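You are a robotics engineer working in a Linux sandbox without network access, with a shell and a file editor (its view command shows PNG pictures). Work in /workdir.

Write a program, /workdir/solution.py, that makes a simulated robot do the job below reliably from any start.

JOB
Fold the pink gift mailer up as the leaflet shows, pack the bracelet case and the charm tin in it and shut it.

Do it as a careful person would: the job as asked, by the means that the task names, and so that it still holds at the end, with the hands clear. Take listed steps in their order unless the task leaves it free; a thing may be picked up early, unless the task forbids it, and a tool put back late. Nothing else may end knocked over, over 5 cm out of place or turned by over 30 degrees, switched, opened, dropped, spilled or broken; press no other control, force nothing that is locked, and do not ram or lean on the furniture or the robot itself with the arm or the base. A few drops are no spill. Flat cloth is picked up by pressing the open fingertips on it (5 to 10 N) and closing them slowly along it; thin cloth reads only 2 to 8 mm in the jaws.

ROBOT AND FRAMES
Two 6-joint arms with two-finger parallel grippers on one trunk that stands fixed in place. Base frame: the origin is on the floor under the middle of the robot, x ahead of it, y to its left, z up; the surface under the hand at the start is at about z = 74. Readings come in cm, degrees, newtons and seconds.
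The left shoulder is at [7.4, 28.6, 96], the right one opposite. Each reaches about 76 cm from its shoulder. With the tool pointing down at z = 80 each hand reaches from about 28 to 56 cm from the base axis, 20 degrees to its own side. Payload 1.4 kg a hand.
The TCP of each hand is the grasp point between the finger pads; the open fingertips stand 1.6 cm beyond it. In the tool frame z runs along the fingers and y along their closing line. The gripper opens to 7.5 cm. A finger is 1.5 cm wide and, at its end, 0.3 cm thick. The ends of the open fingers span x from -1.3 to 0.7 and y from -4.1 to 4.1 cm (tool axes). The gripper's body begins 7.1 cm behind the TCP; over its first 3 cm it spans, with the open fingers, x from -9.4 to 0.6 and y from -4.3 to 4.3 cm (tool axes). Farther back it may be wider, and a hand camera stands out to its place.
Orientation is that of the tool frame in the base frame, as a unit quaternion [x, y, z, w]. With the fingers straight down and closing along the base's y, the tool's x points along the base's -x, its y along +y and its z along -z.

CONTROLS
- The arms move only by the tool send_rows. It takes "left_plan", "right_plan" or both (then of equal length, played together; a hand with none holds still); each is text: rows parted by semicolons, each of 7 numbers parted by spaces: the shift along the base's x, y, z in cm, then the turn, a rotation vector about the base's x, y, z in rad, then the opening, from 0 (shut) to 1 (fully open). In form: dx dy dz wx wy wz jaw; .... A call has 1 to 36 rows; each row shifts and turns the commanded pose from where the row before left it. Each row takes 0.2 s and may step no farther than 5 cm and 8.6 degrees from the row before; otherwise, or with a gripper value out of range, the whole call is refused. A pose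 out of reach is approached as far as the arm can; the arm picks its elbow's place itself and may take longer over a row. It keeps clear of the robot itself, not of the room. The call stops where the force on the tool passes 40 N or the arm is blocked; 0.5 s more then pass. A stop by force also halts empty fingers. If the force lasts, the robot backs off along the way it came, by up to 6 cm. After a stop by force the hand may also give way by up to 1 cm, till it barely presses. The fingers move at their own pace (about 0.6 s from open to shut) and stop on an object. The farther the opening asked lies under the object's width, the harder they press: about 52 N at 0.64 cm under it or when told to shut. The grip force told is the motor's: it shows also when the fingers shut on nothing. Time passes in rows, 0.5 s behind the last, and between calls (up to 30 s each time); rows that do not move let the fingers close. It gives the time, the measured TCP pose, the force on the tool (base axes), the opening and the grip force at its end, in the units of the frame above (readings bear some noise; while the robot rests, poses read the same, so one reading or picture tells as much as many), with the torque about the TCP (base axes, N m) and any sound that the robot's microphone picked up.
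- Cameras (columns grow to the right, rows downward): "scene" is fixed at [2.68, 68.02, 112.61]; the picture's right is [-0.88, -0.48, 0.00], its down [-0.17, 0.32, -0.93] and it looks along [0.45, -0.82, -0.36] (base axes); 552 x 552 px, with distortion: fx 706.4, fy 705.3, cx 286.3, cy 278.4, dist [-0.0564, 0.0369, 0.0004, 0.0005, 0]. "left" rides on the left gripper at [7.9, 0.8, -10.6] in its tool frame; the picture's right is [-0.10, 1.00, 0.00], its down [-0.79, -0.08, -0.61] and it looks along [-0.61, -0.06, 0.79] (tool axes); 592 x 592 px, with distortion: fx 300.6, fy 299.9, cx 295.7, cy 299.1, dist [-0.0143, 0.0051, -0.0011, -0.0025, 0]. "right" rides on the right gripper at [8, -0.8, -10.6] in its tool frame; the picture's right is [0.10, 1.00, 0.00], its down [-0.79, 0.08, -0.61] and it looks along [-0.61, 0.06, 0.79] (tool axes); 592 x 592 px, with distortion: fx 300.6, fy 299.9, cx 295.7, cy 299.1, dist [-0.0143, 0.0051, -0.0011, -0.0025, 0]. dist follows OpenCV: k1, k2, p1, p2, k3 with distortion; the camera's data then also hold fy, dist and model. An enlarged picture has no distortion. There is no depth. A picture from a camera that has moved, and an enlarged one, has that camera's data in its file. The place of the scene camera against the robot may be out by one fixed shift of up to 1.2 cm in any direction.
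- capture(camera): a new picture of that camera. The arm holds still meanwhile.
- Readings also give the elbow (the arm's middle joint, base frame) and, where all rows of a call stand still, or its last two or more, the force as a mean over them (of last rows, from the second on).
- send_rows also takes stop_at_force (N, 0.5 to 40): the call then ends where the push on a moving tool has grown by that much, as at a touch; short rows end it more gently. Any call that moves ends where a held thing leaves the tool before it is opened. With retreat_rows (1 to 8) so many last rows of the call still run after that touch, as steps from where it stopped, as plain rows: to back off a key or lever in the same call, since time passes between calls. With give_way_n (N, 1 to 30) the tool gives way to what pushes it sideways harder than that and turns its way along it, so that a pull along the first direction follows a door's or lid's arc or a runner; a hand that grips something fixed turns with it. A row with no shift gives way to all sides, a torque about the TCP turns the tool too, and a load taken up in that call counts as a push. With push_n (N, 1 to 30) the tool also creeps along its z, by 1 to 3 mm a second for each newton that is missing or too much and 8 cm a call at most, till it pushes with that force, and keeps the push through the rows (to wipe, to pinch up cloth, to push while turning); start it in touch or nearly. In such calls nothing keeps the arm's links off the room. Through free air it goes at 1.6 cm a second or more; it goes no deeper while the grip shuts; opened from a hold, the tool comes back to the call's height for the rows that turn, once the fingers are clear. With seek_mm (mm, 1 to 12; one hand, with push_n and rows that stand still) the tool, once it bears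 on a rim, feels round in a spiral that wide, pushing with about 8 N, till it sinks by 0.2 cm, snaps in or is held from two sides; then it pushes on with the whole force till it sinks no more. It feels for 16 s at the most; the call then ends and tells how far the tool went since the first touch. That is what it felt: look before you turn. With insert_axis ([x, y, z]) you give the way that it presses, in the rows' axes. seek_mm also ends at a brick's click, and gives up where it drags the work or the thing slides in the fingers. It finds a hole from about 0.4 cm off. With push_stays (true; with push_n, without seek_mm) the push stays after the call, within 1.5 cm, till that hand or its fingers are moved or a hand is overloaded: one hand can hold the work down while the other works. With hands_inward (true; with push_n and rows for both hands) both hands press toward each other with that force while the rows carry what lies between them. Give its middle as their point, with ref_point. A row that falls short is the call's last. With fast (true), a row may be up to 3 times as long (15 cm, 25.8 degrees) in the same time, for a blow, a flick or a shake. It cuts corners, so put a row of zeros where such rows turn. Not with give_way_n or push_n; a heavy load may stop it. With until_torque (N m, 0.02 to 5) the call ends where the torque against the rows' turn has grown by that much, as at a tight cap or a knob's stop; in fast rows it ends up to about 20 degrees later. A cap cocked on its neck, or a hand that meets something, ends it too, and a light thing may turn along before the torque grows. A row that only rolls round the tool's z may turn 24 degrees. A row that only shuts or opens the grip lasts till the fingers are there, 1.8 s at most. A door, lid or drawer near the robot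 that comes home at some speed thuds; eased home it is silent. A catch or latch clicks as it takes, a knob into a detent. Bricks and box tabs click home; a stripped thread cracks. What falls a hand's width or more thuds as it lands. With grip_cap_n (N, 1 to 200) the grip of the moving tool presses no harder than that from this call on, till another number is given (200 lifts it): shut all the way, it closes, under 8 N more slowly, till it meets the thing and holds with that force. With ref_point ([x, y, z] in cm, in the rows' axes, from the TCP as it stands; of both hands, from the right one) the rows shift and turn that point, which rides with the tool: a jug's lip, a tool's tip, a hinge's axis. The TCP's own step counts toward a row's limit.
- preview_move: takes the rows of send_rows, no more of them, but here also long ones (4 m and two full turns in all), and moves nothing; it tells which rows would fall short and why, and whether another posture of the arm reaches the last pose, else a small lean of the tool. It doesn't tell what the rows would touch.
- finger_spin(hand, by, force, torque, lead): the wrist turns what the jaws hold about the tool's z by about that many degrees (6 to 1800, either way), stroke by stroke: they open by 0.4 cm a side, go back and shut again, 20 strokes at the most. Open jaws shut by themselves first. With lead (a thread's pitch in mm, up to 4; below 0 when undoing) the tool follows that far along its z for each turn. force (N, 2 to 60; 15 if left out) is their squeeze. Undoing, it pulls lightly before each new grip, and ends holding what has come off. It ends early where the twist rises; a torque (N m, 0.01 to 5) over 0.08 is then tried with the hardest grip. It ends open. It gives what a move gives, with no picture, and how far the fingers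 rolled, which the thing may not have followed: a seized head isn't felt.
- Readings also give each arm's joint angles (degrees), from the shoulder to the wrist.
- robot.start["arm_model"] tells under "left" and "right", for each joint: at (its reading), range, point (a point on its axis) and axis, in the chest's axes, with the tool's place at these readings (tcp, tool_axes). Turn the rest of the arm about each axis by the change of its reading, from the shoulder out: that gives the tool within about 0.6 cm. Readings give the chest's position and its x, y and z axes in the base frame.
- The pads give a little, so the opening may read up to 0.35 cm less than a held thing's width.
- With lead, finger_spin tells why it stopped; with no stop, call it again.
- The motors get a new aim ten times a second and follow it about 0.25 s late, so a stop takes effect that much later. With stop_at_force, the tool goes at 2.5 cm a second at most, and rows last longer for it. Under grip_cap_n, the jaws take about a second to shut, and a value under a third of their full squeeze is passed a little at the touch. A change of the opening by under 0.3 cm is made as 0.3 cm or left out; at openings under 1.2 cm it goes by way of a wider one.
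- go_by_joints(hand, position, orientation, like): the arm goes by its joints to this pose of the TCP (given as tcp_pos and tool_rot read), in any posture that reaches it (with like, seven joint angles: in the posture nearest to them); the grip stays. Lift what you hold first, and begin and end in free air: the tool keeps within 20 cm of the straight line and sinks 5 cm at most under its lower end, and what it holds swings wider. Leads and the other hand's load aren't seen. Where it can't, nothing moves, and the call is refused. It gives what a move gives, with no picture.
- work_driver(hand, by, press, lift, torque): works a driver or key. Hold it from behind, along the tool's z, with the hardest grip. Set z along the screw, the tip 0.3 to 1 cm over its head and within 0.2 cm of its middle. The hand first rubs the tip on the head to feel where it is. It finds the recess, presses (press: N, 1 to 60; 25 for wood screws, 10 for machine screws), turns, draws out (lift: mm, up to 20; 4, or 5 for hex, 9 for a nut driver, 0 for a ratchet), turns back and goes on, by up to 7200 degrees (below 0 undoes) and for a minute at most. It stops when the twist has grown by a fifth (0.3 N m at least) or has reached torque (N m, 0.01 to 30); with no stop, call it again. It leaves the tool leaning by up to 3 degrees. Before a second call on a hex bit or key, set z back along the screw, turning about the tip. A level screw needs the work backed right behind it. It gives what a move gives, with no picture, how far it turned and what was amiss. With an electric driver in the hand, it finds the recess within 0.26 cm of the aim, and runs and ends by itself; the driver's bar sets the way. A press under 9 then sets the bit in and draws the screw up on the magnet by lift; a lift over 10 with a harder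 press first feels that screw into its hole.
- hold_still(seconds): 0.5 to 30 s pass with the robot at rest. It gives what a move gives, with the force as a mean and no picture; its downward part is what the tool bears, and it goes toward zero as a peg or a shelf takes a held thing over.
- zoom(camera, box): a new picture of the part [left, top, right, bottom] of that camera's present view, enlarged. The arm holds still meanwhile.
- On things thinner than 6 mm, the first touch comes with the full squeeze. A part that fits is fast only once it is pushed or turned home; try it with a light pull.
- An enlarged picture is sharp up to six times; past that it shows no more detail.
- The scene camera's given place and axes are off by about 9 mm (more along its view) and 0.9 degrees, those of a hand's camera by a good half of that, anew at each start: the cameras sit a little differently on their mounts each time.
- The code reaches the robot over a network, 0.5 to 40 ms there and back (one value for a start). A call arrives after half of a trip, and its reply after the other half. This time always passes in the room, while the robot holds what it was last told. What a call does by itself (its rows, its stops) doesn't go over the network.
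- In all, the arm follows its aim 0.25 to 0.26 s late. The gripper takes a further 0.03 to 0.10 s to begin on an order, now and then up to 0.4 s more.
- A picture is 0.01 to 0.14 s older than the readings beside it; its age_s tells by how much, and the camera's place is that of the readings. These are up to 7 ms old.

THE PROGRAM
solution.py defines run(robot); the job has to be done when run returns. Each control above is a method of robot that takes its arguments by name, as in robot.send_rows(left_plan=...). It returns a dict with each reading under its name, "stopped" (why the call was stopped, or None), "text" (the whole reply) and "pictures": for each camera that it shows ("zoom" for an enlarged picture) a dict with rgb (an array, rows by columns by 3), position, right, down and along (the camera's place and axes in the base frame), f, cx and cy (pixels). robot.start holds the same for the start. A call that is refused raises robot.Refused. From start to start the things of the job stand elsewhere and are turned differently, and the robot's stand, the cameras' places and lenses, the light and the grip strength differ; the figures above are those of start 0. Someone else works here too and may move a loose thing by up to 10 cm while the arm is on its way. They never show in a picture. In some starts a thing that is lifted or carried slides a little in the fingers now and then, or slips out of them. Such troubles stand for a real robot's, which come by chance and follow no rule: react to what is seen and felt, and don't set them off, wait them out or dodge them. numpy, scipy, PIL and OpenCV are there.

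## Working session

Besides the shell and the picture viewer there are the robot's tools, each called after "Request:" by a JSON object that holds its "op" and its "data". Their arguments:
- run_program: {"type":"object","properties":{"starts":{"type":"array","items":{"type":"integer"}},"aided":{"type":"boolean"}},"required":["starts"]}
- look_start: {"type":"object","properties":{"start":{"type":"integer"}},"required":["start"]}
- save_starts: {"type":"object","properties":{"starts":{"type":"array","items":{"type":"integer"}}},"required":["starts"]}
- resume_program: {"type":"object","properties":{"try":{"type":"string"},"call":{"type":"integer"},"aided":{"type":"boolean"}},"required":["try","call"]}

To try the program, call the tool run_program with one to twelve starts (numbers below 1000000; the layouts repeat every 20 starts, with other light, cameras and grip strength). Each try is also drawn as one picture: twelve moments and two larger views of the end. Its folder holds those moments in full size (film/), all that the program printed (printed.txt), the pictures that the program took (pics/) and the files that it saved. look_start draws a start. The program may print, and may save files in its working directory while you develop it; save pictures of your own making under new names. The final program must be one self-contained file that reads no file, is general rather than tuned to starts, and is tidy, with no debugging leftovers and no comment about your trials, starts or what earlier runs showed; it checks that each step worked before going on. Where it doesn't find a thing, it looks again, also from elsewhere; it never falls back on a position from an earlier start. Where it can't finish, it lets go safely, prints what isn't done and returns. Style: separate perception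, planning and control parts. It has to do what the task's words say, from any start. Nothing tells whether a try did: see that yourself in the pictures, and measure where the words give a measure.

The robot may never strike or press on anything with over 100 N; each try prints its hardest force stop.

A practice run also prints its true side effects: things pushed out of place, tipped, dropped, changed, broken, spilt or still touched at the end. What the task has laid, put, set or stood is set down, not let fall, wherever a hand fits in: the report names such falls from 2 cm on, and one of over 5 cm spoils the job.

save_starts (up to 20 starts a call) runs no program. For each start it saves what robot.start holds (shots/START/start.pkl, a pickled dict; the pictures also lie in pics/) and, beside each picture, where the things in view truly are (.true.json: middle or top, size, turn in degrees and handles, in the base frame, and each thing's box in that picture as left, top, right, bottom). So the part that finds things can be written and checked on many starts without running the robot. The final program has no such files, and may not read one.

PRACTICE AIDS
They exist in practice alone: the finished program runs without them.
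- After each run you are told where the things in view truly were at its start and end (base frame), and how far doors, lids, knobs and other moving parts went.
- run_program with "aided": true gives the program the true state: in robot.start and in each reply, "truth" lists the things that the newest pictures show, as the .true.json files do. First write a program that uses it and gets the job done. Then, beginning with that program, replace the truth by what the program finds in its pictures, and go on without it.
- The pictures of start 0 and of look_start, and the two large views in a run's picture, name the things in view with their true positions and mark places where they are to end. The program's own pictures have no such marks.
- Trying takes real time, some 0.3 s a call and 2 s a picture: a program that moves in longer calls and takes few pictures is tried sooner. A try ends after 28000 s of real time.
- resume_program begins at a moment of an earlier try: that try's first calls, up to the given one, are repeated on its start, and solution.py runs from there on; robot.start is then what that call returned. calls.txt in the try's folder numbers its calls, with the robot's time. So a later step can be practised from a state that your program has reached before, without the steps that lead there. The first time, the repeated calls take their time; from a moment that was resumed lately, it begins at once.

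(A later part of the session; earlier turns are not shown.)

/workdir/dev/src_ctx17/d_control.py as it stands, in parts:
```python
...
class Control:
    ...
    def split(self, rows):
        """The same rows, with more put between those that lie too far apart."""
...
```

Request:
{"op": "run_program", "data": {"starts": [300,301,302,303,304,305,306,307,308,309]}}

```text
start 300: the program ran to its end; ended at 1759 s after 989 calls; force stops 2, the hardest at 40 N; side effects: none; picture: runs/099_start300/film.png
truly, at the start (base frame, cm): pink gift mailer middle [41.2, -7.4, 74.1], turned 155.0 degrees; bracelet case middle [54.6, -49.3, 74.9], turned -121.0 degrees; pink gift mailer inside top [41.1, -7.6, 74.3], turned 155.0 degrees; charm tin middle [40.7, 23.4, 74.8], turned -142.0 degrees; pink gift mailer right side middle [30.8, -2.5, 74.1], turned to -0.0 degrees (shut 90.0, open 0.0); pink gift mailer right front ear middle [35.1, 6.7, 74.1], turned to -0.0 degrees (shut 90.0, open 0.0); pink gift mailer right back ear middle [26.4, -11.9, 74.1], turned to 0.0 degrees (shut 90.0, open 0.0); pink gift mailer front wall middle [45.6, 2.1, 74.1], turned to -0.0 degrees (shut 90.0, open 0.0); pink gift mailer wall top middle [47.0, 5.0, 74.1], turned to -0.0 degrees (shut 90.0, open 0.0); pink gift mailer lid flap middle [28.5, -34.7, 74.1], turned to 0.0 degrees (shut 90.0, open 0.0); pink gift mailer inner wall middle [48.3, 7.9, 74.1], turned to -0.0 degrees (shut 90.0, open 0.0); pink gift mailer back wall middle [36.7, -17.0, 74.1], turned to -0.0 degrees (shut 90.0, open 0.0); pink gift mailer right lid wing middle [23.0, -21.9, 74.1], turned to 0.0 degrees (shut 90.0, open 0.0); pink gift mailer left side middle [51.6, -12.3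, 74.1], turned to -0.0 degrees (shut 90.0, open 0.0); pink gift mailer left front ear middle [55.9, -3.0, 74.1], turned to -0.0 degrees (shut 90.0, open 0.0); pink gift mailer lid middle [32.5, -26.0, 74.1], turned to 0.0 degrees (shut 90.0, open 0.0)
truly, at the end (base frame, cm): pink gift mailer middle [39.4, 6.6, 74.1], turned 180.0 degrees; pink gift mailer inside top [39.4, 6.5, 74.3], turned 180.0 degrees; charm tin middle [34.8, 6.8, 75.1], turned -159.0 degrees; pink gift mailer wall top middle [39.4, 14.0, 79.8], turned to 90.5 degrees (shut 90.0, open 0.0); pink gift mailer right front ear middle [33.7, 14.0, 77.0], turned to 89.6 degrees (shut 90.0, open 0.0); pink gift mailer front wall middle [39.4, 14.3, 77.0], turned to 89.5 degrees (shut 90.0, open 0.0); pink gift mailer lid flap middle [39.4, 13.2, 77.9], turned to 88.1 degrees (shut 90.0, open 0.0); pink gift mailer inner wall middle [39.4, 13.6, 77.0], turned to 89.7 degrees (shut 90.0, open 0.0); pink gift mailer left front ear middle [45.2, 13.9, 77.0], turned to 89.6 degrees (shut 90.0, open 0.0); pink gift mailer right lid wing middle [31.3, 6.3, 77.9], turned to 93.1 degrees (shut 90.0, open 0.0); pink gift mailer right side middle [30.7, 6.7, 77.0], turned to 89.3 degrees (shut 90.0, open 0.0); pink gift mailer lid middle [39.4, 5.9, 80.1], turned to 90.6 degrees (shut 90.0, open 0.0); folding leaflet middle [65.3, 29.8, 87.3], turned 89.0 degrees; pink gift mailer left lid wing middle [47.3, 6.3, 77.9], turned to 95.6 degrees (shut 90.0, open 0.0); pink gift mailer left side middle [48.0, 6.6, 77.0], turned to 89.3 degrees (shut 90.0, open 0.0); pink gift mailer right back ear middle [33.6, -0.7, 77.0], turned to 89.5 degrees (shut 90.0, open 0.0)
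truly, parts that move: pink gift mailer right side turns from 90 (shut) to 0 (open) degrees: -0 at the start, -0 to 136.2 on the way, 89.3 at the end; pink gift mailer right front ear turns from 90 (shut) to 0 (open) degrees: -0 at the start, -3.3 to 166.3 on the way, 89.6 at the end; pink gift mailer right back ear turns from 90 (shut) to 0 (open) degrees: 0 at the start, -3.2 to 168.2 on the way, 89.5 at the end; pink gift mailer front wall turns from 90 (shut) to 0 (open) degrees: -0 at the start, -0.2 to 90.8 on the way, 89.5 at the end; pink gift mailer wall top turns from 90 (shut) to 0 (open) degrees: -0 at the start, -0 to 90.7 on the way, 90.5 at the end; pink gift mailer lid flap turns from 90 (shut) to 0 (open) degrees: 0 at the start, 0 to 113.7 on the way, 88.1 at the end; pink gift mailer inner wall turns from 90 (shut) to 0 (open) degrees: -0 at the start, -0.2 to 122.6 on the way, 89.7 at the end; pink gift mailer back wall turns from 90 (shut) to 0 (open) degrees: -0 at the start, -1.5 to 90.5 on the way, 87.7 at the end
Could not lay out the blank: the left hand finds nothing to press on.
Backing off: a move was cut short: stopped in row 2 (left hand): the force on the tool passed its limit at 40 N (the readings are from after the stop); the commanded pose is now the measured one.
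Backing off: a move was cut short: stopped in row 3 (left hand): the force on the tool passed its limit at 40 N (the readings are from after the stop); the commanded pose is now the measured one.
The mailer is folded, packed and shut.

start 301: the program ran to its end; ended at 1475 s after 832 calls; force stops 0; side effects: none; picture: runs/099_start301/film.png
truly, at the start (base frame, cm): pink gift mailer middle [43.4, 15.3, 74.1], turned -151.0 degrees; bracelet case middle [40.1, -24.5, 74.9], turned -21.0 degrees; pink gift mailer inside top [43.5, 15.1, 74.3], turned -151.0 degrees; charm tin middle [55.4, 52.8, 74.8], turned -21.0 degrees; pink gift mailer inner wall middle [35.2, 30.0, 74.1], turned to -0.0 degrees (shut 90.0, open 0.0); pink gift mailer wall top middle [36.7, 27.2, 74.1], turned to -0.0 degrees (shut 90.0, open 0.0); pink gift mailer right lid wing middle [44.5, -8.0, 74.1], turned to 0.0 degrees (shut 90.0, open 0.0); pink gift mailer front wall middle [38.3, 24.5, 74.1], turned to -0.0 degrees (shut 90.0, open 0.0); pink gift mailer left front ear middle [48.4, 29.8, 74.1], turned to -0.0 degrees (shut 90.0, open 0.0)
truly, at the end (base frame, cm): pink gift mailer middle [38.7, 5.0, 74.1], turned 178.0 degrees; pink gift mailer inside top [38.7, 4.8, 74.3], turned 178.0 degrees; pink gift mailer wall top middle [38.9, 12.3, 79.8], turned to 92.5 degrees (shut 90.0, open 0.0); pink gift mailer front wall middle [38.9, 12.6, 77.0], turned to 89.6 degrees (shut 90.0, open 0.0); pink gift mailer inner wall middle [38.9, 12.0, 77.0], turned to 87.7 degrees (shut 90.0, open 0.0); pink gift mailer lid flap middle [38.9, 11.5, 77.3], turned to 86.0 degrees (shut 90.0, open 0.0); pink gift mailer right side middle [30.0, 5.2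, 77.0], turned to 89.5 degrees (shut 90.0, open 0.0); pink gift mailer right lid wing middle [30.5, 4.8, 77.6], turned to 91.2 degrees (shut 90.0, open 0.0); pink gift mailer lid middle [38.7, 4.3, 79.8], turned to 92.8 degrees (shut 90.0, open 0.0); pink gift mailer right back ear middle [32.7, -2.2, 77.0], turned to 90.6 degrees (shut 90.0, open 0.0); pink gift mailer left lid wing middle [46.7, 4.3, 77.6], turned to 94.3 degrees (shut 90.0, open 0.0); pink gift mailer left side middle [47.4, 4.7, 77.0], turned to 89.5 degrees (shut 90.0, open 0.0); pink gift mailer back wall middle [38.5, -2.8, 77.0], turned to 87.9 degrees (shut 90.0, open 0.0)
truly, parts that move: pink gift mailer inner wall turns from 90 (shut) to 0 (open) degrees: -0 at the start, -0.8 to 122.5 on the way, 87.7 at the end; pink gift mailer wall top turns from 90 (shut) to 0 (open) degrees: -0 at the start, -0 to 92.7 on the way, 92.5 at the end; pink gift mailer right lid wing turns from 90 (shut) to 0 (open) degrees: 0 at the start, 0 to 153.6 on the way, 91.2 at the end; pink gift mailer front wall turns from 90 (shut) to 0 (open) degrees: -0 at the start, -0.2 to 90.6 on the way, 89.6 at the end; pink gift mailer left front ear turns from 90 (shut) to 0 (open) degrees: -0 at the start, -4.8 to 161.9 on the way, 89.6 at the end; pink gift mailer right front ear turns from 90 (shut) to 0 (open) degrees: -0 at the start, -3.7 to 165.7 on the way, 89.6 at the end; pink gift mailer right side turns from 90 (shut) to 0 (open) degrees: -0 at the start, -0.4 to 136.4 on the way, 89.5 at the end; pink gift mailer left side turns from 90 (shut) to 0 (open) degrees: -0 at the start, -0 to 137 on the way, 89.5 at the end
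The mailer is folded, packed and shut.

start 302: the program ran to its end; ended at 1609 s after 925 calls; force stops 1, the hardest at 40 N; side effects: none; picture: runs/099_start302/film.png
truly, at the start (base frame, cm): pink gift mailer middle [33.1, -1.0, 74.1], turned -155.0 degrees; bracelet case middle [47.1, -41.9, 74.9], turned -172.0 degrees; pink gift mailer inside top [33.2, -1.2, 74.3], turned -155.0 degrees; charm tin middle [32.8, 29.1, 74.8], turned -162.0 degrees; pink gift mailer lid middle [41.9, -19.6, 74.2], turned to 0.0 degrees (shut 90.0, open 0.0); pink gift mailer back wall middle [37.6, -10.6, 74.1], turned to 0.0 degrees (shut 90.0, open 0.0); pink gift mailer right lid wing middle [32.6, -24.3, 74.2], turned to 0.0 degrees (shut 90.0, open 0.0); pink gift mailer right back ear middle [27.1, -15.2, 74.1], turned to 0.0 degrees (shut 90.0, open 0.0); pink gift mailer lid flap middle [45.9, -28.2, 74.2], turned to 0.0 degrees (shut 90.0, open 0.0); pink gift mailer wall top middle [27.3, 11.4, 74.2], turned to -0.0 degrees (shut 90.0, open 0.0); pink gift mailer front wall middle [28.7, 8.5, 74.1], turned to 0.0 degrees (shut 90.0, open 0.0); pink gift mailer left lid wing middle [51.4, -15.5, 74.2], turned to -0.0 degrees (shut 90.0, open 0.0); pink gift mailer inner wall middle [26.0, 14.2, 74.2], turned to -0.0 degrees (shut 90.0, open 0.0); pink gift mailer right side middle [22.7, -5.9, 74.1], turned to 0.0 degrees (shut 90.0, open 0.0); pink gift mailer left back ear middle [47.9, -5.4, 74.1], turned to 0.0 degrees (shut 90.0, open 0.0); pink gift mailer left front ear middle [39.2, 13.1, 74.2], turned to -0.0 degrees (shut 90.0, open 0.0)
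truly, at the end (base frame, cm): pink gift mailer middle [39.8, 5.5, 74.1], turned -179.0 degrees; pink gift mailer inside top [39.8, 5.3, 74.3], turned -179.0 degrees; pink gift mailer wall top middle [39.7, 12.8, 79.8], turned to 91.0 degrees (shut 90.0, open 0.0); pink gift mailer front wall middle [39.6, 13.1, 77.0], turned to 89.5 degrees (shut 90.0, open 0.0); pink gift mailer inner wall middle [39.7, 12.5, 77.0], turned to 89.0 degrees (shut 90.0, open 0.0); pink gift mailer lid flap middle [39.7, 12.0, 77.5], turned to 87.1 degrees (shut 90.0, open 0.0); pink gift mailer right side middle [31.1, 5.3, 77.0], turned to 89.3 degrees (shut 90.0, open 0.0); pink gift mailer right lid wing middle [31.7, 5.0, 77.7], turned to 93.8 degrees (shut 90.0, open 0.0); pink gift mailer lid middle [39.8, 4.8, 79.9], turned to 91.9 degrees (shut 90.0, open 0.0); folding leaflet middle [65.1, 29.0, 87.3], turned 90.0 degrees; pink gift mailer left lid wing middle [47.8, 5.2, 77.7], turned to 95.0 degrees (shut 90.0, open 0.0); pink gift mailer right back ear middle [34.2, -2.0, 77.0], turned to 89.5 degrees (shut 90.0, open 0.0); pink gift mailer left side middle [48.5, 5.6, 77.0], turned to 89.3 degrees (shut 90.0, open 0.0); pink gift mailer back wall middle [39.9, -2.3, 77.0], turned to 87.8 degrees (shut 90.0, open 0.0); mailer leaflet middle [65.1, -19.0, 87.3], turned -87.0 degrees; pink gift mailer left back ear middle [45.6, -1.8, 77.0], turned to 89.5 degrees (shut 90.0, open 0.0)
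truly, parts that move: pink gift mailer lid turns from 90 (shut) to 0 (open) degrees: 0 at the start, -0.8 to 91.9 on the way, 91.9 at the end; pink gift mailer back wall turns from 90 (shut) to 0 (open) degrees: 0 at the start, -1.4 to 90.5 on the way, 87.8 at the end; pink gift mailer right lid wing turns from 90 (shut) to 0 (open) degrees: 0 at the start, 0 to 158.2 on the way, 93.8 at the end; pink gift mailer right back ear turns from 90 (shut) to 0 (open) degrees: 0 at the start, -10 to 168.1 on the way, 89.5 at the end; pink gift mailer lid flap turns from 90 (shut) to 0 (open) degrees: 0 at the start, 0 to 115.6 on the way, 87.1 at the end; pink gift mailer wall top turns from 90 (shut) to 0 (open) degrees: -0 at the start, -0 to 91.4 on the way, 91 at the end; pink gift mailer front wall turns from 90 (shut) to 0 (open) degrees: 0 at the start, -0.2 to 90.5 on the way, 89.5 at the end; pink gift mailer left lid wing turns from 90 (shut) to 0 (open) degrees: -0 at the start, -0 to 160.2 on the way, 95 at the end
Backing off: a wait was cut short: stopped (left hand): the force on the tool passed its limit at 40 N (the readings are from after the stop); the commanded pose is now the measured one.
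The mailer is folded, packed and shut.

start 303: the program ran to its end; ended at 1886 s after 1112 calls; force stops 1, the hardest at 40 N; side effects: none; picture: runs/099_start303/film.png
truly, at the start (base frame, cm): pink gift mailer middle [31.2, 3.2, 74.1], turned -170.0 degrees; bracelet case middle [27.3, -44.3, 74.9], turned -169.0 degrees; pink gift mailer inside top [31.2, 3.0, 74.3], turned -170.0 degrees; charm tin middle [39.5, 42.3, 74.8], turned -172.0 degrees; pink gift mailer front wall middle [29.3, 13.5, 74.1], turned to -0.0 degrees (shut 90.0, open 0.0); pink gift mailer wall top middle [28.8, 16.7, 74.1], turned to -0.0 degrees (shut 90.0, open 0.0); pink gift mailer inner wall middle [28.2, 19.8, 74.1], turned to -0.0 degrees (shut 90.0, open 0.0); pink gift mailer left front ear middle [40.7, 15.3, 74.1], turned to -0.0 degrees (shut 90.0, open 0.0); pink gift mailer right front ear middle [18.0, 11.2, 74.1], turned to -0.0 degrees (shut 90.0, open 0.0); pink gift mailer left side middle [42.5, 5.2, 74.1], turned to -0.0 degrees (shut 90.0, open 0.0); pink gift mailer right side middle [19.8, 1.1, 74.1], turned to -0.0 degrees (shut 90.0, open 0.0); pink gift mailer back wall middle [33.0, -7.2, 74.1], turned to -0.0 degrees (shut 90.0, open 0.0); pink gift mailer lid flap middle [36.5, -26.4, 74.1], turned to 0.0 degrees (shut 90.0, open 0.0); pink gift mailer left back ear middle [44.3, -4.9, 74.1], turned to 0.0 degrees (shut 90.0, open 0.0); pink gift mailer right back ear middle [21.7, -9.0, 74.1], turned to 0.0 degrees (shut 90.0, open 0.0); pink gift mailer right lid wing middle [24.6, -19.2, 74.1], turned to 0.0 degrees (shut 90.0, open 0.0)
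truly, at the end (base frame, cm): pink gift mailer middle [36.8, 5.2, 74.1], turned -180.0 degrees; pink gift mailer inside top [36.8, 5.0, 74.3], turned -180.0 degrees; pink gift mailer wall top middle [36.8, 12.5, 79.8], turned to 93.3 degrees (shut 90.0, open 0.0); pink gift mailer front wall middle [36.8, 12.8, 77.0], turned to 89.6 degrees (shut 90.0, open 0.0); pink gift mailer inner wall middle [36.8, 12.2, 77.0], turned to 86.9 degrees (shut 90.0, open 0.0); pink gift mailer lid flap middle [36.8, 11.7, 77.2], turned to 85.9 degrees (shut 90.0, open 0.0); pink gift mailer left front ear middle [42.5, 12.5, 77.0], turned to 89.6 degrees (shut 90.0, open 0.0); folding leaflet middle [60.1, 34.0, 87.3], turned 90.0 degrees; pink gift mailer right side middle [28.2, 5.1, 77.0], turned to 89.6 degrees (shut 90.0, open 0.0); pink gift mailer right lid wing middle [28.8, 4.7, 77.6], turned to 93.7 degrees (shut 90.0, open 0.0); pink gift mailer lid middle [36.9, 4.5, 79.7], turned to 92.9 degrees (shut 90.0, open 0.0); pink gift mailer right back ear middle [31.2, -2.2, 77.0], turned to 90.5 degrees (shut 90.0, open 0.0); pink gift mailer left lid wing middle [45.0, 4.8, 77.6], turned to 90.0 degrees (shut 90.0, open 0.0); pink gift mailer left side middle [45.5, 5.2, 77.0], turned to 89.6 degrees (shut 90.0, open 0.0); pink gift mailer back wall middle [36.9, -2.6, 77.0], turned to 87.9 degrees (shut 90.0, open 0.0); pink gift mailer left back ear middle [42.6, -2.1, 77.0], turned to 90.3 degrees (shut 90.0, open 0.0)
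truly, parts that move: pink gift mailer front wall turns from 90 (shut) to 0 (open) degrees: -0 at the start, -0.2 to 90.7 on the way, 89.6 at the end; pink gift mailer wall top turns from 90 (shut) to 0 (open) degrees: -0 at the start, -0 to 93.6 on the way, 93.3 at the end; pink gift mailer inner wall turns from 90 (shut) to 0 (open) degrees: -0 at the start, -0.7 to 121.8 on the way, 86.9 at the end; pink gift mailer left front ear turns from 90 (shut) to 0 (open) degrees: -0 at the start, -2.5 to 156 on the way, 89.6 at the end; pink gift mailer right front ear turns from 90 (shut) to 0 (open) degrees: -0 at the start, -10.7 to 165.2 on the way, 89.6 at the end; pink gift mailer left side turns from 90 (shut) to 0 (open) degrees: -0 at the start, -0.1 to 135.7 on the way, 89.6 at the end; pink gift mailer right side turns from 90 (shut) to 0 (open) degrees: -0 at the start, -0 to 139.9 on the way, 89.6 at the end; pink gift mailer back wall turns from 90 (shut) to 0 (open) degrees: -0 at the start, -1.6 to 90.5 on the way, 87.9 at the end
Backing off: a move was cut short: stopped in row 7 (left hand): the force on the tool passed its limit at 40 N (the readings are from after the stop); the commanded pose is now the measured one.
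The mailer is folded, packed and shut.

start 304: the program ran to its end; ended at 1557 s after 889 calls; force stops 0; side effects: none; picture: runs/099_start304/film.png
truly, at the start (base frame, cm): pink gift mailer middle [45.8, 0.4, 74.1], turned 177.0 degrees; bracelet case middle [65.1, -44.0, 74.9], turned 55.0 degrees; pink gift mailer inside top [45.8, 0.2, 74.3], turned 177.0 degrees; charm tin middle [39.6, 29.4, 74.8], turned -91.0 degrees; pink gift mailer right front ear middle [34.8, 11.2, 74.2], turned to 0.0 degrees (shut 90.0, open 0.0); pink gift mailer right side middle [34.3, 1.0, 74.1], turned to 0.0 degrees (shut 90.0, open 0.0); pink gift mailer wall top middle [46.5, 14.1, 74.2], turned to -0.0 degrees (shut 90.0, open 0.0); pink gift mailer front wall middle [46.3, 10.9, 74.1], turned to -0.0 degrees (shut 90.0, open 0.0); pink gift mailer inner wall middle [46.6, 17.2, 74.2], turned to -0.0 degrees (shut 90.0, open 0.0); pink gift mailer right back ear middle [33.8, -9.3, 74.1], turned to 0.0 degrees (shut 90.0, open 0.0); pink gift mailer left front ear middle [57.8, 10.1, 74.2], turned to 0.0 degrees (shut 90.0, open 0.0); pink gift mailer back wall middle [45.3, -10.1, 74.1], turned to -0.0 degrees (shut 90.0, open 0.0); pink gift mailer lid flap middle [44.3, -29.6, 74.1], turned to -0.0 degrees (shut 90.0, open 0.0); pink gift mailer left side middle [57.3, -0.2, 74.1], turned to 0.0 degrees (shut 90.0, open 0.0); pink gift mailer right lid wing middle [34.4, -19.9, 74.1], turned to 0.0 degrees (shut 90.0, open 0.0); pink gift mailer left back ear middle [56.8, -10.4, 74.1], turned to 0.0 degrees (shut 90.0, open 0.0)
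truly, at the end (base frame, cm): pink gift mailer middle [40.4, 5.9, 74.1], turned 180.0 degrees; pink gift mailer inside top [40.4, 5.7, 74.3], turned 180.0 degrees; pink gift mailer wall top middle [40.4, 13.2, 79.8], turned to 90.6 degrees (shut 90.0, open 0.0); pink gift mailer front wall middle [40.4, 13.6, 77.0], turned to 89.5 degrees (shut 90.0, open 0.0); pink gift mailer lid flap middle [40.4, 12.4, 77.9], turned to 88.2 degrees (shut 90.0, open 0.0); pink gift mailer inner wall middle [40.4, 12.9, 77.0], turned to 89.6 degrees (shut 90.0, open 0.0); pink gift mailer left front ear middle [46.2, 13.2, 77.0], turned to 89.6 degrees (shut 90.0, open 0.0); pink gift mailer right lid wing middle [32.3, 5.6, 77.9], turned to 93.4 degrees (shut 90.0, open 0.0); pink gift mailer right side middle [31.7, 5.9, 77.0], turned to 89.3 degrees (shut 90.0, open 0.0); pink gift mailer lid middle [40.4, 5.2, 80.1], turned to 90.6 degrees (shut 90.0, open 0.0); pink gift mailer left lid wing middle [48.4, 5.5, 77.9], turned to 94.7 degrees (shut 90.0, open 0.0); pink gift mailer right back ear middle [34.6, -1.4, 77.0], turned to 89.5 degrees (shut 90.0, open 0.0); pink gift mailer left side middle [49.1, 5.8, 77.0], turned to 89.3 degrees (shut 90.0, open 0.0); pink gift mailer back wall middle [40.3, -1.9, 77.0], turned to 87.7 degrees (shut 90.0, open 0.0); folding leaflet middle [70.1, 34.0, 87.3], turned 90.0 degrees; pink gift mailer left back ear middle [46.0, -1.5, 77.0], turned to 89.5 degrees (shut 90.0, open 0.0)
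truly, parts that move: pink gift mailer right front ear turns from 90 (shut) to 0 (open) degrees: 0 at the start, -2.5 to 155.5 on the way, 89.6 at the end; pink gift mailer right side turns from 90 (shut) to 0 (open) degrees: 0 at the start, 0 to 135.7 on the way, 89.3 at the end; pink gift mailer wall top turns from 90 (shut) to 0 (open) degrees: -0 at the start, -0 to 90.9 on the way, 90.6 at the end; pink gift mailer front wall turns from 90 (shut) to 0 (open) degrees: -0 at the start, -0.2 to 90.5 on the way, 89.5 at the end; pink gift mailer inner wall turns from 90 (shut) to 0 (open) degrees: -0 at the start, -0.9 to 122.2 on the way, 89.6 at the end; pink gift mailer right back ear turns from 90 (shut) to 0 (open) degrees: 0 at the start, -2.5 to 166.6 on the way, 89.5 at the end; pink gift mailer left front ear turns from 90 (shut) to 0 (open) degrees: 0 at the start, -3.3 to 152.2 on the way, 89.6 at the end; pink gift mailer back wall turns from 90 (shut) to 0 (open) degrees: -0 at the start, -1.4 to 90.6 on the way, 87.7 at the end
The mailer is folded, packed and shut.

start 305: the program ran to its end; ended at 1637 s after 962 calls; force stops 0; side effects: none; picture: runs/099_start305/film.png
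truly, at the start (base frame, cm): pink gift mailer middle [36.6, 1.1, 74.1], turned 158.0 degrees; bracelet case middle [42.3, -43.4, 74.9], turned 80.0 degrees; pink gift mailer inside top [36.5, 1.0, 74.3], turned 158.0 degrees; charm tin middle [35.3, 30.6, 74.8], turned 37.0 degrees; pink gift mailer lid middle [28.9, -17.9, 74.1], turned to 0.0 degrees (shut 90.0, open 0.0); pink gift mailer right side middle [25.9, 5.5, 74.1], turned to -0.0 degrees (shut 90.0, open 0.0); pink gift mailer right front ear middle [29.8, 15.0, 74.1], turned to -0.0 degrees (shut 90.0, open 0.0); pink gift mailer back wall middle [32.6, -8.6, 74.1], turned to -0.0 degrees (shut 90.0, open 0.0); pink gift mailer right lid wing middle [19.1, -14.3, 74.1], turned to 0.0 degrees (shut 90.0, open 0.0); pink gift mailer left lid wing middle [38.4, -22.1, 74.1], turned to 0.0 degrees (shut 90.0, open 0.0); pink gift mailer lid flap middle [25.3, -26.7, 74.1], turned to 0.0 degrees (shut 90.0, open 0.0); pink gift mailer right back ear middle [22.1, -4.0, 74.1], turned to 0.0 degrees (shut 90.0, open 0.0); pink gift mailer left back ear middle [43.4, -12.7, 74.1], turned to 0.0 degrees (shut 90.0, open 0.0); pink gift mailer front wall middle [40.6, 10.9, 74.1], turned to -0.0 degrees (shut 90.0, open 0.0); pink gift mailer wall top middle [41.8, 13.8, 74.1], turned to -0.0 degrees (shut 90.0, open 0.0); pink gift mailer inner wall middle [42.9, 16.8, 74.1], turned to -0.0 degrees (shut 90.0, open 0.0)
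truly, at the end (base frame, cm): pink gift mailer middle [39.9, 5.9, 74.1], turned -177.0 degrees; pink gift mailer wall top middle [39.5, 13.2, 79.8], turned to 92.7 degrees (shut 90.0, open 0.0); pink gift mailer front wall middle [39.5, 13.5, 77.0], turned to 89.6 degrees (shut 90.0, open 0.0); pink gift mailer inner wall middle [39.5, 12.9, 77.0], turned to 87.6 degrees (shut 90.0, open 0.0); pink gift mailer lid flap middle [39.6, 12.4, 77.3], turned to 85.8 degrees (shut 90.0, open 0.0); pink gift mailer left front ear middle [45.3, 13.5, 77.0], turned to 89.6 degrees (shut 90.0, open 0.0); pink gift mailer right side middle [31.3, 5.4, 77.0], turned to 89.5 degrees (shut 90.0, open 0.0); pink gift mailer right lid wing middle [31.9, 5.0, 77.6], turned to 93.7 degrees (shut 90.0, open 0.0); pink gift mailer lid middle [40.0, 5.2, 79.8], turned to 92.9 degrees (shut 90.0, open 0.0); folding leaflet middle [65.1, 29.0, 87.3], turned 90.0 degrees; pink gift mailer right back ear middle [34.6, -1.8, 77.0], turned to 89.6 degrees (shut 90.0, open 0.0); pink gift mailer left lid wing middle [48.0, 5.9, 77.6], turned to 94.2 degrees (shut 90.0, open 0.0); pink gift mailer left side middle [48.6, 6.3, 77.0], turned to 89.5 degrees (shut 90.0, open 0.0); pink gift mailer back wall middle [40.3, -1.9, 77.0], turned to 87.8 degrees (shut 90.0, open 0.0); pink gift mailer left back ear middle [46.0, -1.2, 77.0], turned to 89.5 degrees (shut 90.0, open 0.0); mailer leaflet middle [68.1, -18.0, 87.3], turned -89.0 degrees
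truly, parts that move: pink gift mailer lid turns from 90 (shut) to 0 (open) degrees: 0 at the start, -0.8 to 92.9 on the way, 92.9 at the end; pink gift mailer right side turns from 90 (shut) to 0 (open) degrees: -0 at the start, -0 to 137.2 on the way, 89.5 at the end; pink gift mailer right front ear turns from 90 (shut) to 0 (open) degrees: -0 at the start, -5.2 to 161.7 on the way, 89.6 at the end; pink gift mailer back wall turns from 90 (shut) to 0 (open) degrees: -0 at the start, -0.7 to 90.5 on the way, 87.8 at the end; pink gift mailer right lid wing turns from 90 (shut) to 0 (open) degrees: 0 at the start, 0 to 158.3 on the way, 93.7 at the end; pink gift mailer left lid wing turns from 90 (shut) to 0 (open) degrees: 0 at the start, 0 to 159.4 on the way, 94.2 at the end; pink gift mailer lid flap turns from 90 (shut) to 0 (open) degrees: 0 at the start, 0 to 115.3 on the way, 85.8 at the end; pink gift mailer right back ear turns from 90 (shut) to 0 (open) degrees: 0 at the start, -5.2 to 166.5 on the way, 89.6 at the end
The mailer is folded, packed and shut.

start 306: the program ran to its end; ended at 1588 s after 907 calls; force stops 0; side effects: none; picture: runs/099_start306/film.png
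truly, at the start (base frame, cm): pink gift mailer middle [41.1, 7.3, 74.1], turned -169.0 degrees; bracelet case middle [29.4, -34.8, 74.9], turned -98.0 degrees; pink gift mailer inside top [41.1, 7.1, 74.3], turned -169.0 degrees; charm tin middle [39.3, 37.0, 74.8], turned 120.0 degrees; pink gift mailer right back ear middle [31.7, -4.9, 74.1], turned to 0.0 degrees (shut 90.0, open 0.0); pink gift mailer right lid wing middle [34.8, -15.1, 74.1], turned to 0.0 degrees (shut 90.0, open 0.0); pink gift mailer right front ear middle [27.8, 15.2, 74.1], turned to -0.0 degrees (shut 90.0, open 0.0); pink gift mailer back wall middle [43.0, -3.0, 74.1], turned to -0.0 degrees (shut 90.0, open 0.0); pink gift mailer lid middle [44.9, -12.9, 74.1], turned to 0.0 degrees (shut 90.0, open 0.0); pink gift mailer right side middle [29.7, 5.1, 74.1], turned to -0.0 degrees (shut 90.0, open 0.0); pink gift mailer front wall middle [39.1, 17.6, 74.1], turned to -0.0 degrees (shut 90.0, open 0.0); pink gift mailer wall top middle [38.5, 20.8, 74.1], turned to -0.0 degrees (shut 90.0, open 0.0); pink gift mailer inner wall middle [37.9, 23.9, 74.1], turned to -0.0 degrees (shut 90.0, open 0.0); pink gift mailer lid flap middle [46.7, -22.2, 74.1], turned to 0.0 degrees (shut 90.0, open 0.0); pink gift mailer left lid wing middle [55.2, -11.2, 74.1], turned to 0.0 degrees (shut 90.0, open 0.0); pink gift mailer left front ear middle [50.4, 19.5, 74.1], turned to -0.0 degrees (shut 90.0, open 0.0)
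truly, at the end (base frame, cm): pink gift mailer middle [40.0, 6.3, 74.1], turned -179.0 degrees; pink gift mailer inside top [40.1, 6.1, 74.3], turned -179.0 degrees; pink gift mailer wall top middle [39.9, 13.7, 79.8], turned to 90.9 degrees (shut 90.0, open 0.0); pink gift mailer front wall middle [39.9, 14.0, 77.0], turned to 89.5 degrees (shut 90.0, open 0.0); pink gift mailer lid flap middle [39.9, 12.9, 78.0], turned to 88.5 degrees (shut 90.0, open 0.0); pink gift mailer inner wall middle [39.9, 13.3, 77.0], turned to 89.3 degrees (shut 90.0, open 0.0); pink gift mailer left front ear middle [45.7, 13.7, 77.0], turned to 89.6 degrees (shut 90.0, open 0.0); pink gift mailer right lid wing middle [32.1, 5.9, 78.0], turned to 96.0 degrees (shut 90.0, open 0.0); pink gift mailer right side middle [31.4, 6.2, 77.0], turned to 89.3 degrees (shut 90.0, open 0.0); pink gift mailer lid middle [40.1, 5.6, 80.1], turned to 90.1 degrees (shut 90.0, open 0.0); folding leaflet middle [65.1, 34.0, 87.3], turned 90.0 degrees; pink gift mailer right back ear middle [34.4, -1.1, 77.0], turned to 89.5 degrees (shut 90.0, open 0.0); pink gift mailer left lid wing middle [48.1, 6.1, 78.0], turned to 95.2 degrees (shut 90.0, open 0.0); pink gift mailer left side middle [48.7, 6.5, 77.0], turned to 89.3 degrees (shut 90.0, open 0.0); pink gift mailer back wall middle [40.2, -1.5, 77.0], turned to 87.7 degrees (shut 90.0, open 0.0); pink gift mailer left back ear middle [45.9, -0.9, 77.0], turned to 89.5 degrees (shut 90.0, open 0.0)
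truly, parts that move: pink gift mailer right back ear turns from 90 (shut) to 0 (open) degrees: 0 at the start, -3.2 to 167 on the way, 89.5 at the end; pink gift mailer right lid wing turns from 90 (shut) to 0 (open) degrees: 0 at the start, 0 to 162.3 on the way, 96 at the end; pink gift mailer right front ear turns from 90 (shut) to 0 (open) degrees: -0 at the start, -3.2 to 163.6 on the way, 89.6 at the end; pink gift mailer back wall turns from 90 (shut) to 0 (open) degrees: -0 at the start, -1.6 to 90.5 on the way, 87.7 at the end; pink gift mailer lid turns from 90 (shut) to 0 (open) degrees: 0 at the start, -0.6 to 90.1 on the way, 90.1 at the end; pink gift mailer right side turns from 90 (shut) to 0 (open) degrees: -0 at the start, -0 to 136.1 on the way, 89.3 at the end; pink gift mailer front wall turns from 90 (shut) to 0 (open) degrees: -0 at the start, -0.2 to 90.5 on the way, 89.5 at the end; pink gift mailer wall top turns from 90 (shut) to 0 (open) degrees: -0 at the start, -0 to 92.6 on the way, 90.9 at the end
The mailer is folded, packed and shut.

start 307: the program ran to its end; ended at 1602 s after 924 calls; force stops 0; side effects: none; picture: runs/099_start307/film.png
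truly, at the start (base frame, cm): pink gift mailer middle [35.2, -0.4, 74.1], turned 179.0 degrees; bracelet case middle [34.2, -41.2, 74.9], turned -102.0 degrees; pink gift mailer inside top [35.2, -0.6, 74.3], turned 179.0 degrees; charm tin middle [48.4, 16.8, 74.8], turned 94.0 degrees; pink gift mailer right lid wing middle [24.4, -21.1, 74.1], turned to 0.0 degrees (shut 90.0, open 0.0); pink gift mailer lid middle [34.8, -20.9, 74.1], turned to 0.0 degrees (shut 90.0, open 0.0); pink gift mailer right back ear middle [23.5, -10.4, 74.1], turned to 0.0 degrees (shut 90.0, open 0.0); pink gift mailer back wall middle [35.0, -10.9, 74.1], turned to -0.0 degrees (shut 90.0, open 0.0); pink gift mailer lid flap middle [34.6, -30.5, 74.1], turned to 0.0 degrees (shut 90.0, open 0.0); pink gift mailer left lid wing middle [45.2, -21.5, 74.1], turned to 0.0 degrees (shut 90.0, open 0.0); pink gift mailer right side middle [23.7, -0.2, 74.1], turned to -0.0 degrees (shut 90.0, open 0.0); pink gift mailer left back ear middle [46.5, -10.9, 74.1], turned to 0.0 degrees (shut 90.0, open 0.0); pink gift mailer inner wall middle [35.6, 16.4, 74.1], turned to -0.0 degrees (shut 90.0, open 0.0); pink gift mailer left side middle [46.7, -0.7, 74.1], turned to -0.0 degrees (shut 90.0, open 0.0); pink gift mailer wall top middle [35.5, 13.3, 74.1], turned to -0.0 degrees (shut 90.0, open 0.0); pink gift mailer right front ear middle [23.9, 10.1, 74.1], turned to -0.0 degrees (shut 90.0, open 0.0)
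truly, at the end (base frame, cm): pink gift mailer middle [40.6, 7.3, 74.1], turned -179.0 degrees; pink gift mailer inside top [40.6, 7.1, 74.3], turned -179.0 degrees; charm tin middle [36.4, 7.3, 75.1], turned 67.0 degrees; pink gift mailer wall top middle [40.5, 14.7, 79.8], turned to 92.0 degrees (shut 90.0, open 0.0); pink gift mailer front wall middle [40.5, 15.0, 77.0], turned to 89.5 degrees (shut 90.0, open 0.0); pink gift mailer inner wall middle [40.5, 14.3, 77.0], turned to 88.3 degrees (shut 90.0, open 0.0); pink gift mailer lid flap middle [40.5, 13.9, 77.3], turned to 86.1 degrees (shut 90.0, open 0.0); pink gift mailer left front ear middle [46.2, 14.7, 77.0], turned to 89.6 degrees (shut 90.0, open 0.0); pink gift mailer right side middle [31.9, 7.2, 77.0], turned to 89.4 degrees (shut 90.0, open 0.0); pink gift mailer right lid wing middle [32.6, 6.8, 77.6], turned to 95.2 degrees (shut 90.0, open 0.0); pink gift mailer lid middle [40.6, 6.6, 79.8], turned to 92.7 degrees (shut 90.0, open 0.0); folding leaflet middle [65.1, 34.0, 87.3], turned 90.0 degrees; pink gift mailer left lid wing middle [48.6, 7.1, 77.6], turned to 95.5 degrees (shut 90.0, open 0.0); pink gift mailer left side middle [49.3, 7.5, 77.0], turned to 89.4 degrees (shut 90.0, open 0.0); pink gift mailer right back ear middle [35.0, -0.1, 77.0], turned to 90.8 degrees (shut 90.0, open 0.0); pink gift mailer back wall middle [40.7, -0.5, 77.0], turned to 87.9 degrees (shut 90.0, open 0.0)
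truly, parts that move: pink gift mailer right lid wing turns from 90 (shut) to 0 (open) degrees: 0 at the start, 0 to 160.5 on the way, 95.2 at the end; pink gift mailer lid turns from 90 (shut) to 0 (open) degrees: 0 at the start, -0.6 to 92.7 on the way, 92.7 at the end; pink gift mailer right back ear turns from 90 (shut) to 0 (open) degrees: 0 at the start, -0.2 to 166.3 on the way, 90.8 at the end; pink gift mailer back wall turns from 90 (shut) to 0 (open) degrees: -0 at the start, -1.5 to 90.5 on the way, 87.9 at the end; pink gift mailer lid flap turns from 90 (shut) to 0 (open) degrees: 0 at the start, 0 to 122.6 on the way, 86.1 at the end; pink gift mailer left lid wing turns from 90 (shut) to 0 (open) degrees: 0 at the start, 0 to 160.6 on the way, 95.5 at the end; pink gift mailer right side turns from 90 (shut) to 0 (open) degrees: -0 at the start, -0 to 133 on the way, 89.4 at the end; pink gift mailer left back ear turns from 90 (shut) to 0 (open) degrees: 0 at the start, -3.7 to 170.2 on the way, 90.7 at the end
The mailer is folded, packed and shut.

start 308: the program ran to its end; ended at 1342 s after 730 calls; force stops 0; side effects: none; picture: runs/099_start308/film.png
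truly, at the start (base frame, cm): pink gift mailer middle [40.2, -0.7, 74.1], turned 165.0 degrees; bracelet case middle [47.4, -38.5, 74.9], turned -92.0 degrees; pink gift mailer inside top [40.2, -0.9, 74.3], turned 165.0 degrees; charm tin middle [50.2, 30.3, 74.8], turned 99.0 degrees; pink gift mailer right front ear middle [31.7, 12.1, 74.1], turned to -0.0 degrees (shut 90.0, open 0.0); pink gift mailer back wall middle [37.5, -10.9, 74.1], turned to -0.0 degrees (shut 90.0, open 0.0); pink gift mailer right back ear middle [26.5, -7.7, 74.1], turned to 0.0 degrees (shut 90.0, open 0.0); pink gift mailer right lid wing middle [24.9, -18.3, 74.1], turned to 0.0 degrees (shut 90.0, open 0.0); pink gift mailer lid middle [35.0, -20.6, 74.1], turned to 0.0 degrees (shut 90.0, open 0.0); pink gift mailer right side middle [29.1, 2.2, 74.1], turned to -0.0 degrees (shut 90.0, open 0.0); pink gift mailer front wall middle [42.9, 9.4, 74.1], turned to -0.0 degrees (shut 90.0, open 0.0); pink gift mailer wall top middle [43.7, 12.5, 74.1], turned to -0.0 degrees (shut 90.0, open 0.0); pink gift mailer inner wall middle [44.5, 15.6, 74.1], turned to -0.0 degrees (shut 90.0, open 0.0); pink gift mailer lid flap middle [32.6, -29.8, 74.1], turned to 0.0 degrees (shut 90.0, open 0.0); pink gift mailer left lid wing middle [44.9, -23.5, 74.1], turned to 0.0 degrees (shut 90.0, open 0.0); pink gift mailer left back ear middle [48.7, -13.6, 74.1], turned to 0.0 degrees (shut 90.0, open 0.0)
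truly, at the end (base frame, cm): pink gift mailer middle [41.6, 7.3, 74.1], turned 178.0 degrees; pink gift mailer inside top [41.6, 7.1, 74.3], turned 178.0 degrees; charm tin middle [37.8, 7.5, 75.1], turned 98.0 degrees; pink gift mailer right front ear middle [36.1, 14.8, 77.0], turned to 89.6 degrees (shut 90.0, open 0.0); pink gift mailer wall top middle [41.8, 14.7, 79.8], turned to 91.0 degrees (shut 90.0, open 0.0); pink gift mailer front wall middle [41.9, 15.0, 77.0], turned to 89.5 degrees (shut 90.0, open 0.0); pink gift mailer inner wall middle [41.8, 14.3, 77.0], turned to 88.6 degrees (shut 90.0, open 0.0); pink gift mailer lid flap middle [41.8, 13.8, 77.3], turned to 86.9 degrees (shut 90.0, open 0.0); pink gift mailer left front ear middle [47.6, 14.5, 77.0], turned to 89.6 degrees (shut 90.0, open 0.0); pink gift mailer right side middle [32.9, 7.6, 77.0], turned to 89.4 degrees (shut 90.0, open 0.0); pink gift mailer right lid wing middle [33.6, 7.2, 77.6], turned to 94.2 degrees (shut 90.0, open 0.0); pink gift mailer lid middle [41.6, 6.6, 79.8], turned to 92.6 degrees (shut 90.0, open 0.0); pink gift mailer left lid wing middle [49.7, 6.7, 77.6], turned to 92.7 degrees (shut 90.0, open 0.0); pink gift mailer left side middle [50.3, 7.0, 77.0], turned to 89.4 degrees (shut 90.0, open 0.0); pink gift mailer right back ear middle [35.6, 0.1, 77.0], turned to 89.5 degrees (shut 90.0, open 0.0); pink gift mailer back wall middle [41.4, -0.5, 77.0], turned to 87.8 degrees (shut 90.0, open 0.0)
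truly, parts that move: pink gift mailer right front ear turns from 90 (shut) to 0 (open) degrees: -0 at the start, -3.1 to 162.3 on the way, 89.6 at the end; pink gift mailer back wall turns from 90 (shut) to 0 (open) degrees: -0 at the start, -1.1 to 90.5 on the way, 87.8 at the end; pink gift mailer right back ear turns from 90 (shut) to 0 (open) degrees: 0 at the start, -3.1 to 166.8 on the way, 89.5 at the end; pink gift mailer right lid wing turns from 90 (shut) to 0 (open) degrees: 0 at the start, 0 to 158.4 on the way, 94.2 at the end; pink gift mailer lid turns from 90 (shut) to 0 (open) degrees: 0 at the start, -0.4 to 92.6 on the way, 92.6 at the end; pink gift mailer right side turns from 90 (shut) to 0 (open) degrees: -0 at the start, -0 to 136.1 on the way, 89.4 at the end; pink gift mailer front wall turns from 90 (shut) to 0 (open) degrees: -0 at the start, -0.2 to 90.5 on the way, 89.5 at the end; pink gift mailer wall top turns from 90 (shut) to 0 (open) degrees: -0 at the start, -0 to 91.8 on the way, 91 at the end
The mailer is folded, packed and shut.

start 309: the program ran to its end; ended at 1467 s after 849 calls; force stops 0; side effects: none; picture: runs/099_start309/film.png
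truly, at the start (base frame, cm): pink gift mailer middle [38.3, -3.0, 74.1], turned -162.0 degrees; bracelet case middle [35.7, -51.6, 74.9], turned -10.0 degrees; pink gift mailer inside top [38.4, -3.1, 74.3], turned -162.0 degrees; charm tin middle [46.4, 22.8, 74.8], turned -176.0 degrees; pink gift mailer right back ear middle [30.5, -16.2, 74.1], turned to 0.0 degrees (shut 90.0, open 0.0); pink gift mailer right lid wing middle [34.8, -26.0, 74.1], turned to 0.0 degrees (shut 90.0, open 0.0); pink gift mailer right side middle [27.3, -6.4, 74.1], turned to -0.0 degrees (shut 90.0, open 0.0); pink gift mailer back wall middle [41.5, -13.0, 74.1], turned to -0.0 degrees (shut 90.0, open 0.0); pink gift mailer lid middle [44.5, -22.5, 74.1], turned to 0.0 degrees (shut 90.0, open 0.0); pink gift mailer right front ear middle [24.2, 3.3, 74.1], turned to -0.0 degrees (shut 90.0, open 0.0); pink gift mailer lid flap middle [47.4, -31.6, 74.1], turned to 0.0 degrees (shut 90.0, open 0.0); pink gift mailer inner wall middle [33.2, 13.1, 74.1], turned to -0.0 degrees (shut 90.0, open 0.0); pink gift mailer front wall middle [35.1, 7.1, 74.1], turned to -0.0 degrees (shut 90.0, open 0.0); pink gift mailer left back ear middle [52.4, -9.2, 74.1], turned to 0.0 degrees (shut 90.0, open 0.0); pink gift mailer left lid wing middle [54.5, -19.7, 74.1], turned to 0.0 degrees (shut 90.0, open 0.0); pink gift mailer left side middle [49.3, 0.5, 74.1], turned to -0.0 degrees (shut 90.0, open 0.0)
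truly, at the end (base frame, cm): pink gift mailer middle [38.8, 6.2, 74.1], turned 180.0 degrees; pink gift mailer wall top middle [38.8, 13.5, 79.8], turned to 91.6 degrees (shut 90.0, open 0.0); pink gift mailer front wall middle [38.8, 13.8, 77.0], turned to 89.5 degrees (shut 90.0, open 0.0); pink gift mailer inner wall middle [38.8, 13.2, 77.0], turned to 88.6 degrees (shut 90.0, open 0.0); pink gift mailer lid flap middle [38.8, 12.7, 77.3], turned to 86.1 degrees (shut 90.0, open 0.0); pink gift mailer left front ear middle [44.6, 13.5, 77.0], turned to 89.6 degrees (shut 90.0, open 0.0); pink gift mailer right side middle [30.1, 6.2, 77.0], turned to 89.4 degrees (shut 90.0, open 0.0); pink gift mailer right lid wing middle [30.7, 5.8, 77.6], turned to 93.2 degrees (shut 90.0, open 0.0); pink gift mailer lid middle [38.8, 5.4, 79.8], turned to 92.9 degrees (shut 90.0, open 0.0); pink gift mailer left lid wing middle [46.8, 5.7, 77.6], turned to 95.5 degrees (shut 90.0, open 0.0); pink gift mailer left side middle [47.5, 6.1, 77.0], turned to 89.4 degrees (shut 90.0, open 0.0); folding leaflet middle [65.1, 24.0, 87.3], turned 90.0 degrees; pink gift mailer right back ear middle [33.0, -1.2, 77.0], turned to 89.5 degrees (shut 90.0, open 0.0); pink gift mailer back wall middle [38.7, -1.6, 77.0], turned to 87.8 degrees (shut 90.0, open 0.0); pink gift mailer left back ear middle [44.5, -1.2, 77.0], turned to 89.5 degrees (shut 90.0, open 0.0); mailer leaflet middle [69.8, -22.6, 87.3], turned -94.0 degrees
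truly, parts that move: pink gift mailer right back ear turns from 90 (shut) to 0 (open) degrees: 0 at the start, -16.4 to 164.1 on the way, 89.5 at the end; pink gift mailer right lid wing turns from 90 (shut) to 0 (open) degrees: 0 at the start, 0 to 157 on the way, 93.2 at the end; pink gift mailer right side turns from 90 (shut) to 0 (open) degrees: -0 at the start, -0 to 142.2 on the way, 89.4 at the end; pink gift mailer back wall turns from 90 (shut) to 0 (open) degrees: -0 at the start, -1.6 to 90.4 on the way, 87.8 at the end; pink gift mailer lid turns from 90 (shut) to 0 (open) degrees: 0 at the start, -0.7 to 92.9 on the way, 92.9 at the end; pink gift mailer right front ear turns from 90 (shut) to 0 (open) degrees: -0 at the start, -16.4 to 165.8 on the way, 89.6 at the end; pink gift mailer lid flap turns from 90 (shut) to 0 (open) degrees: 0 at the start, 0 to 117.7 on the way, 86.1 at the end; pink gift mailer inner wall turns from 90 (shut) to 0 (open) degrees: -0 at the start, -0.8 to 120.9 on the way, 88.6 at the end
The mailer is folded, packed and shut.
```

```bash
cd /workdir; cp solution.py dev/solution_run099.py; ls runs/099_start300 runs/099_start300/film; ls runs/099_start300/pics | tail -8; for s in 300 302 303; do echo == $s; grep -n -i "stop\|limit" runs/099_start$s/calls.txt | cut -c1-260 | head; done; head -5 runs/099_start300/calls.txt | cut -c1-300
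```

```text
runs/099_start300:
calls.txt
film
film.png
pics
printed.txt
solution.py

runs/099_start300/film:
00_0s.png
01_49s.png
02_102s.png
03_172s.png
04_276s.png
05_435s.png
06_598s.png
07_787s.png
08_973s.png
09_1205s.png
10_1485s.png
11_1759s.png
980_left.json
980_left.png
982_left.json
982_left.png
997_right.json
997_right.png
999_right.json
999_right.png
== 300
== 302
== 303
1 0.8 s go_by_joints
2 1.5 s go_by_joints
3 6.3 s send_rows
4 9.9 s send_rows
5 9.9 s zoom
```

View /workdir/runs/099_start300/film.png

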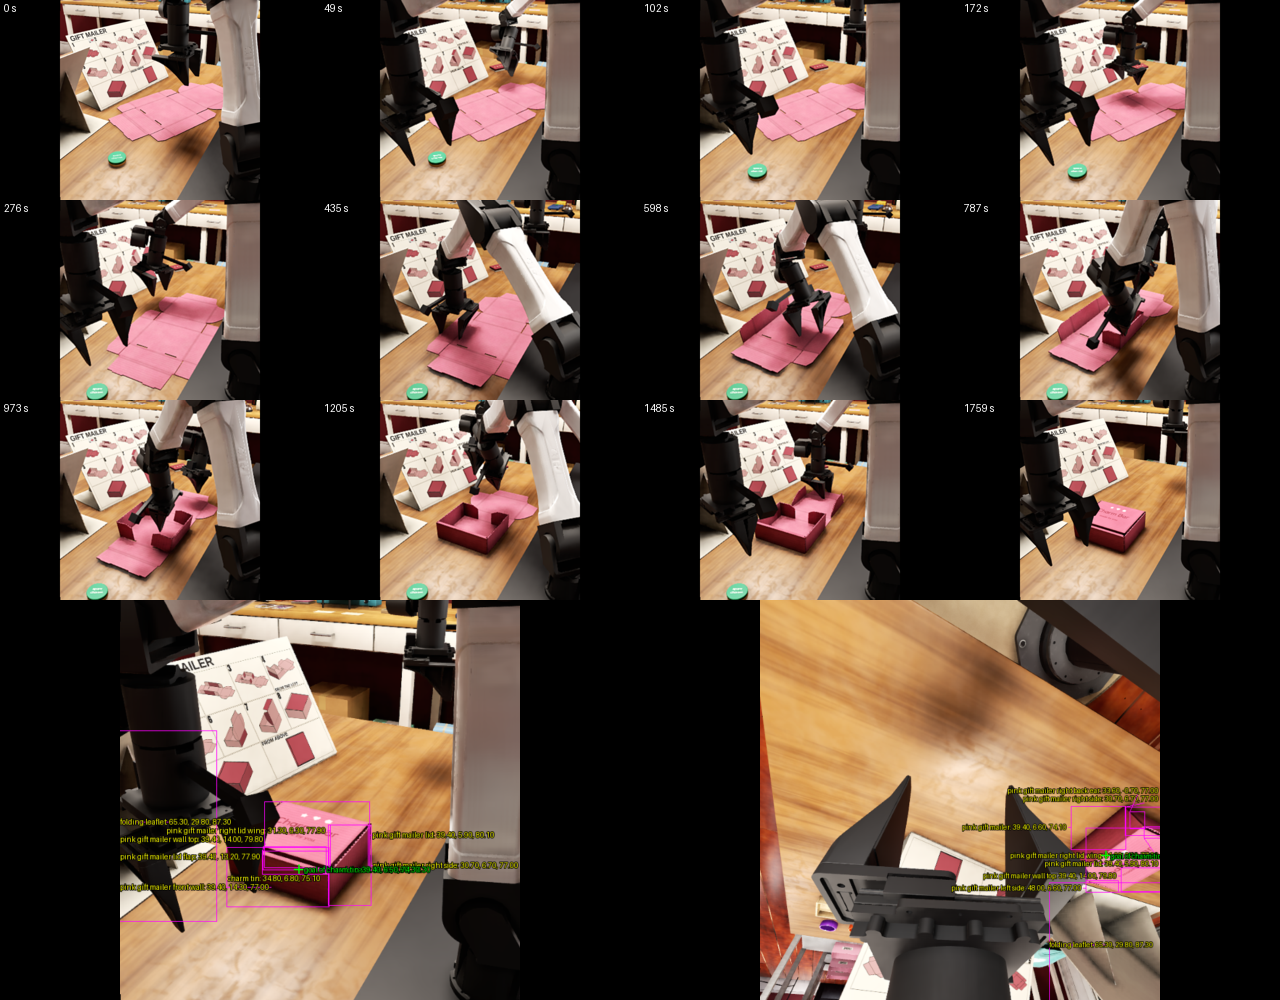

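```bash
cd /workdir; cat > dev/endview.py <<'E'
import sys,glob,os,cv2,numpy as np
tiles=[]
for d in sys.argv[1:]:
    ps=sorted(glob.glob(d+'/pics/*.png'),key=lambda f:int(os.path.basename(f).split('_')[0]))
    k=max(i for i,f in enumerate(ps) if 'right' in f and i>0 and 'right' in ps[i-1] and 'left' in ps[i-2])
    a=cv2.imread(ps[k-2])[30:430,96:496]; b=cv2.imread(sorted(glob.glob(d+'/film/*.png'))[-1]); b=cv2.resize(b,(552,552))[170:520,110:460]
    t=np.vstack([cv2.resize(a,(300,300)),cv2.resize(b,(300,300))]); cv2.putText(t,d[-8:],(5,18),0,0.6,(255,255,255),2); tiles.append(t)
while len(tiles)%5: tiles.append(tiles[0]*0)
cv2.imwrite('/tmp/end.png',np.vstack([np.hstack(tiles[i:i+5]) for i in range(0,len(tiles),5)]))
E
python3 dev/endview.py runs/099_start*; for s in 300 302 303; do echo == $s; cat runs/099_start$s/printed.txt | cut -c1-120; done; grep -c . runs/099_start300/calls.txt; awk '{print $4}' runs/099_start300/calls.txt | sort | uniq -c
```

```text
== 300
Could not lay out the blank: the left hand finds nothing to press on.
Backing off: a move was cut short: stopped in row 2 (left hand): the force on the tool passed its limit at 40 N (the rea
Backing off: a move was cut short: stopped in row 3 (left hand): the force on the tool passed its limit at 40 N (the rea
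The mailer is folded, packed and shut.
== 302
Backing off: a wait was cut short: stopped (left hand): the force on the tool passed its limit at 40 N (the readings are
The mailer is folded, packed and shut.
== 303
Backing off: a move was cut short: stopped in row 7 (left hand): the force on the tool passed its limit at 40 N (the rea
The mailer is folded, packed and shut.
989
    126 capture
      6 go_by_joints
     19 hold_still
    836 send_rows
      2 zoom
```

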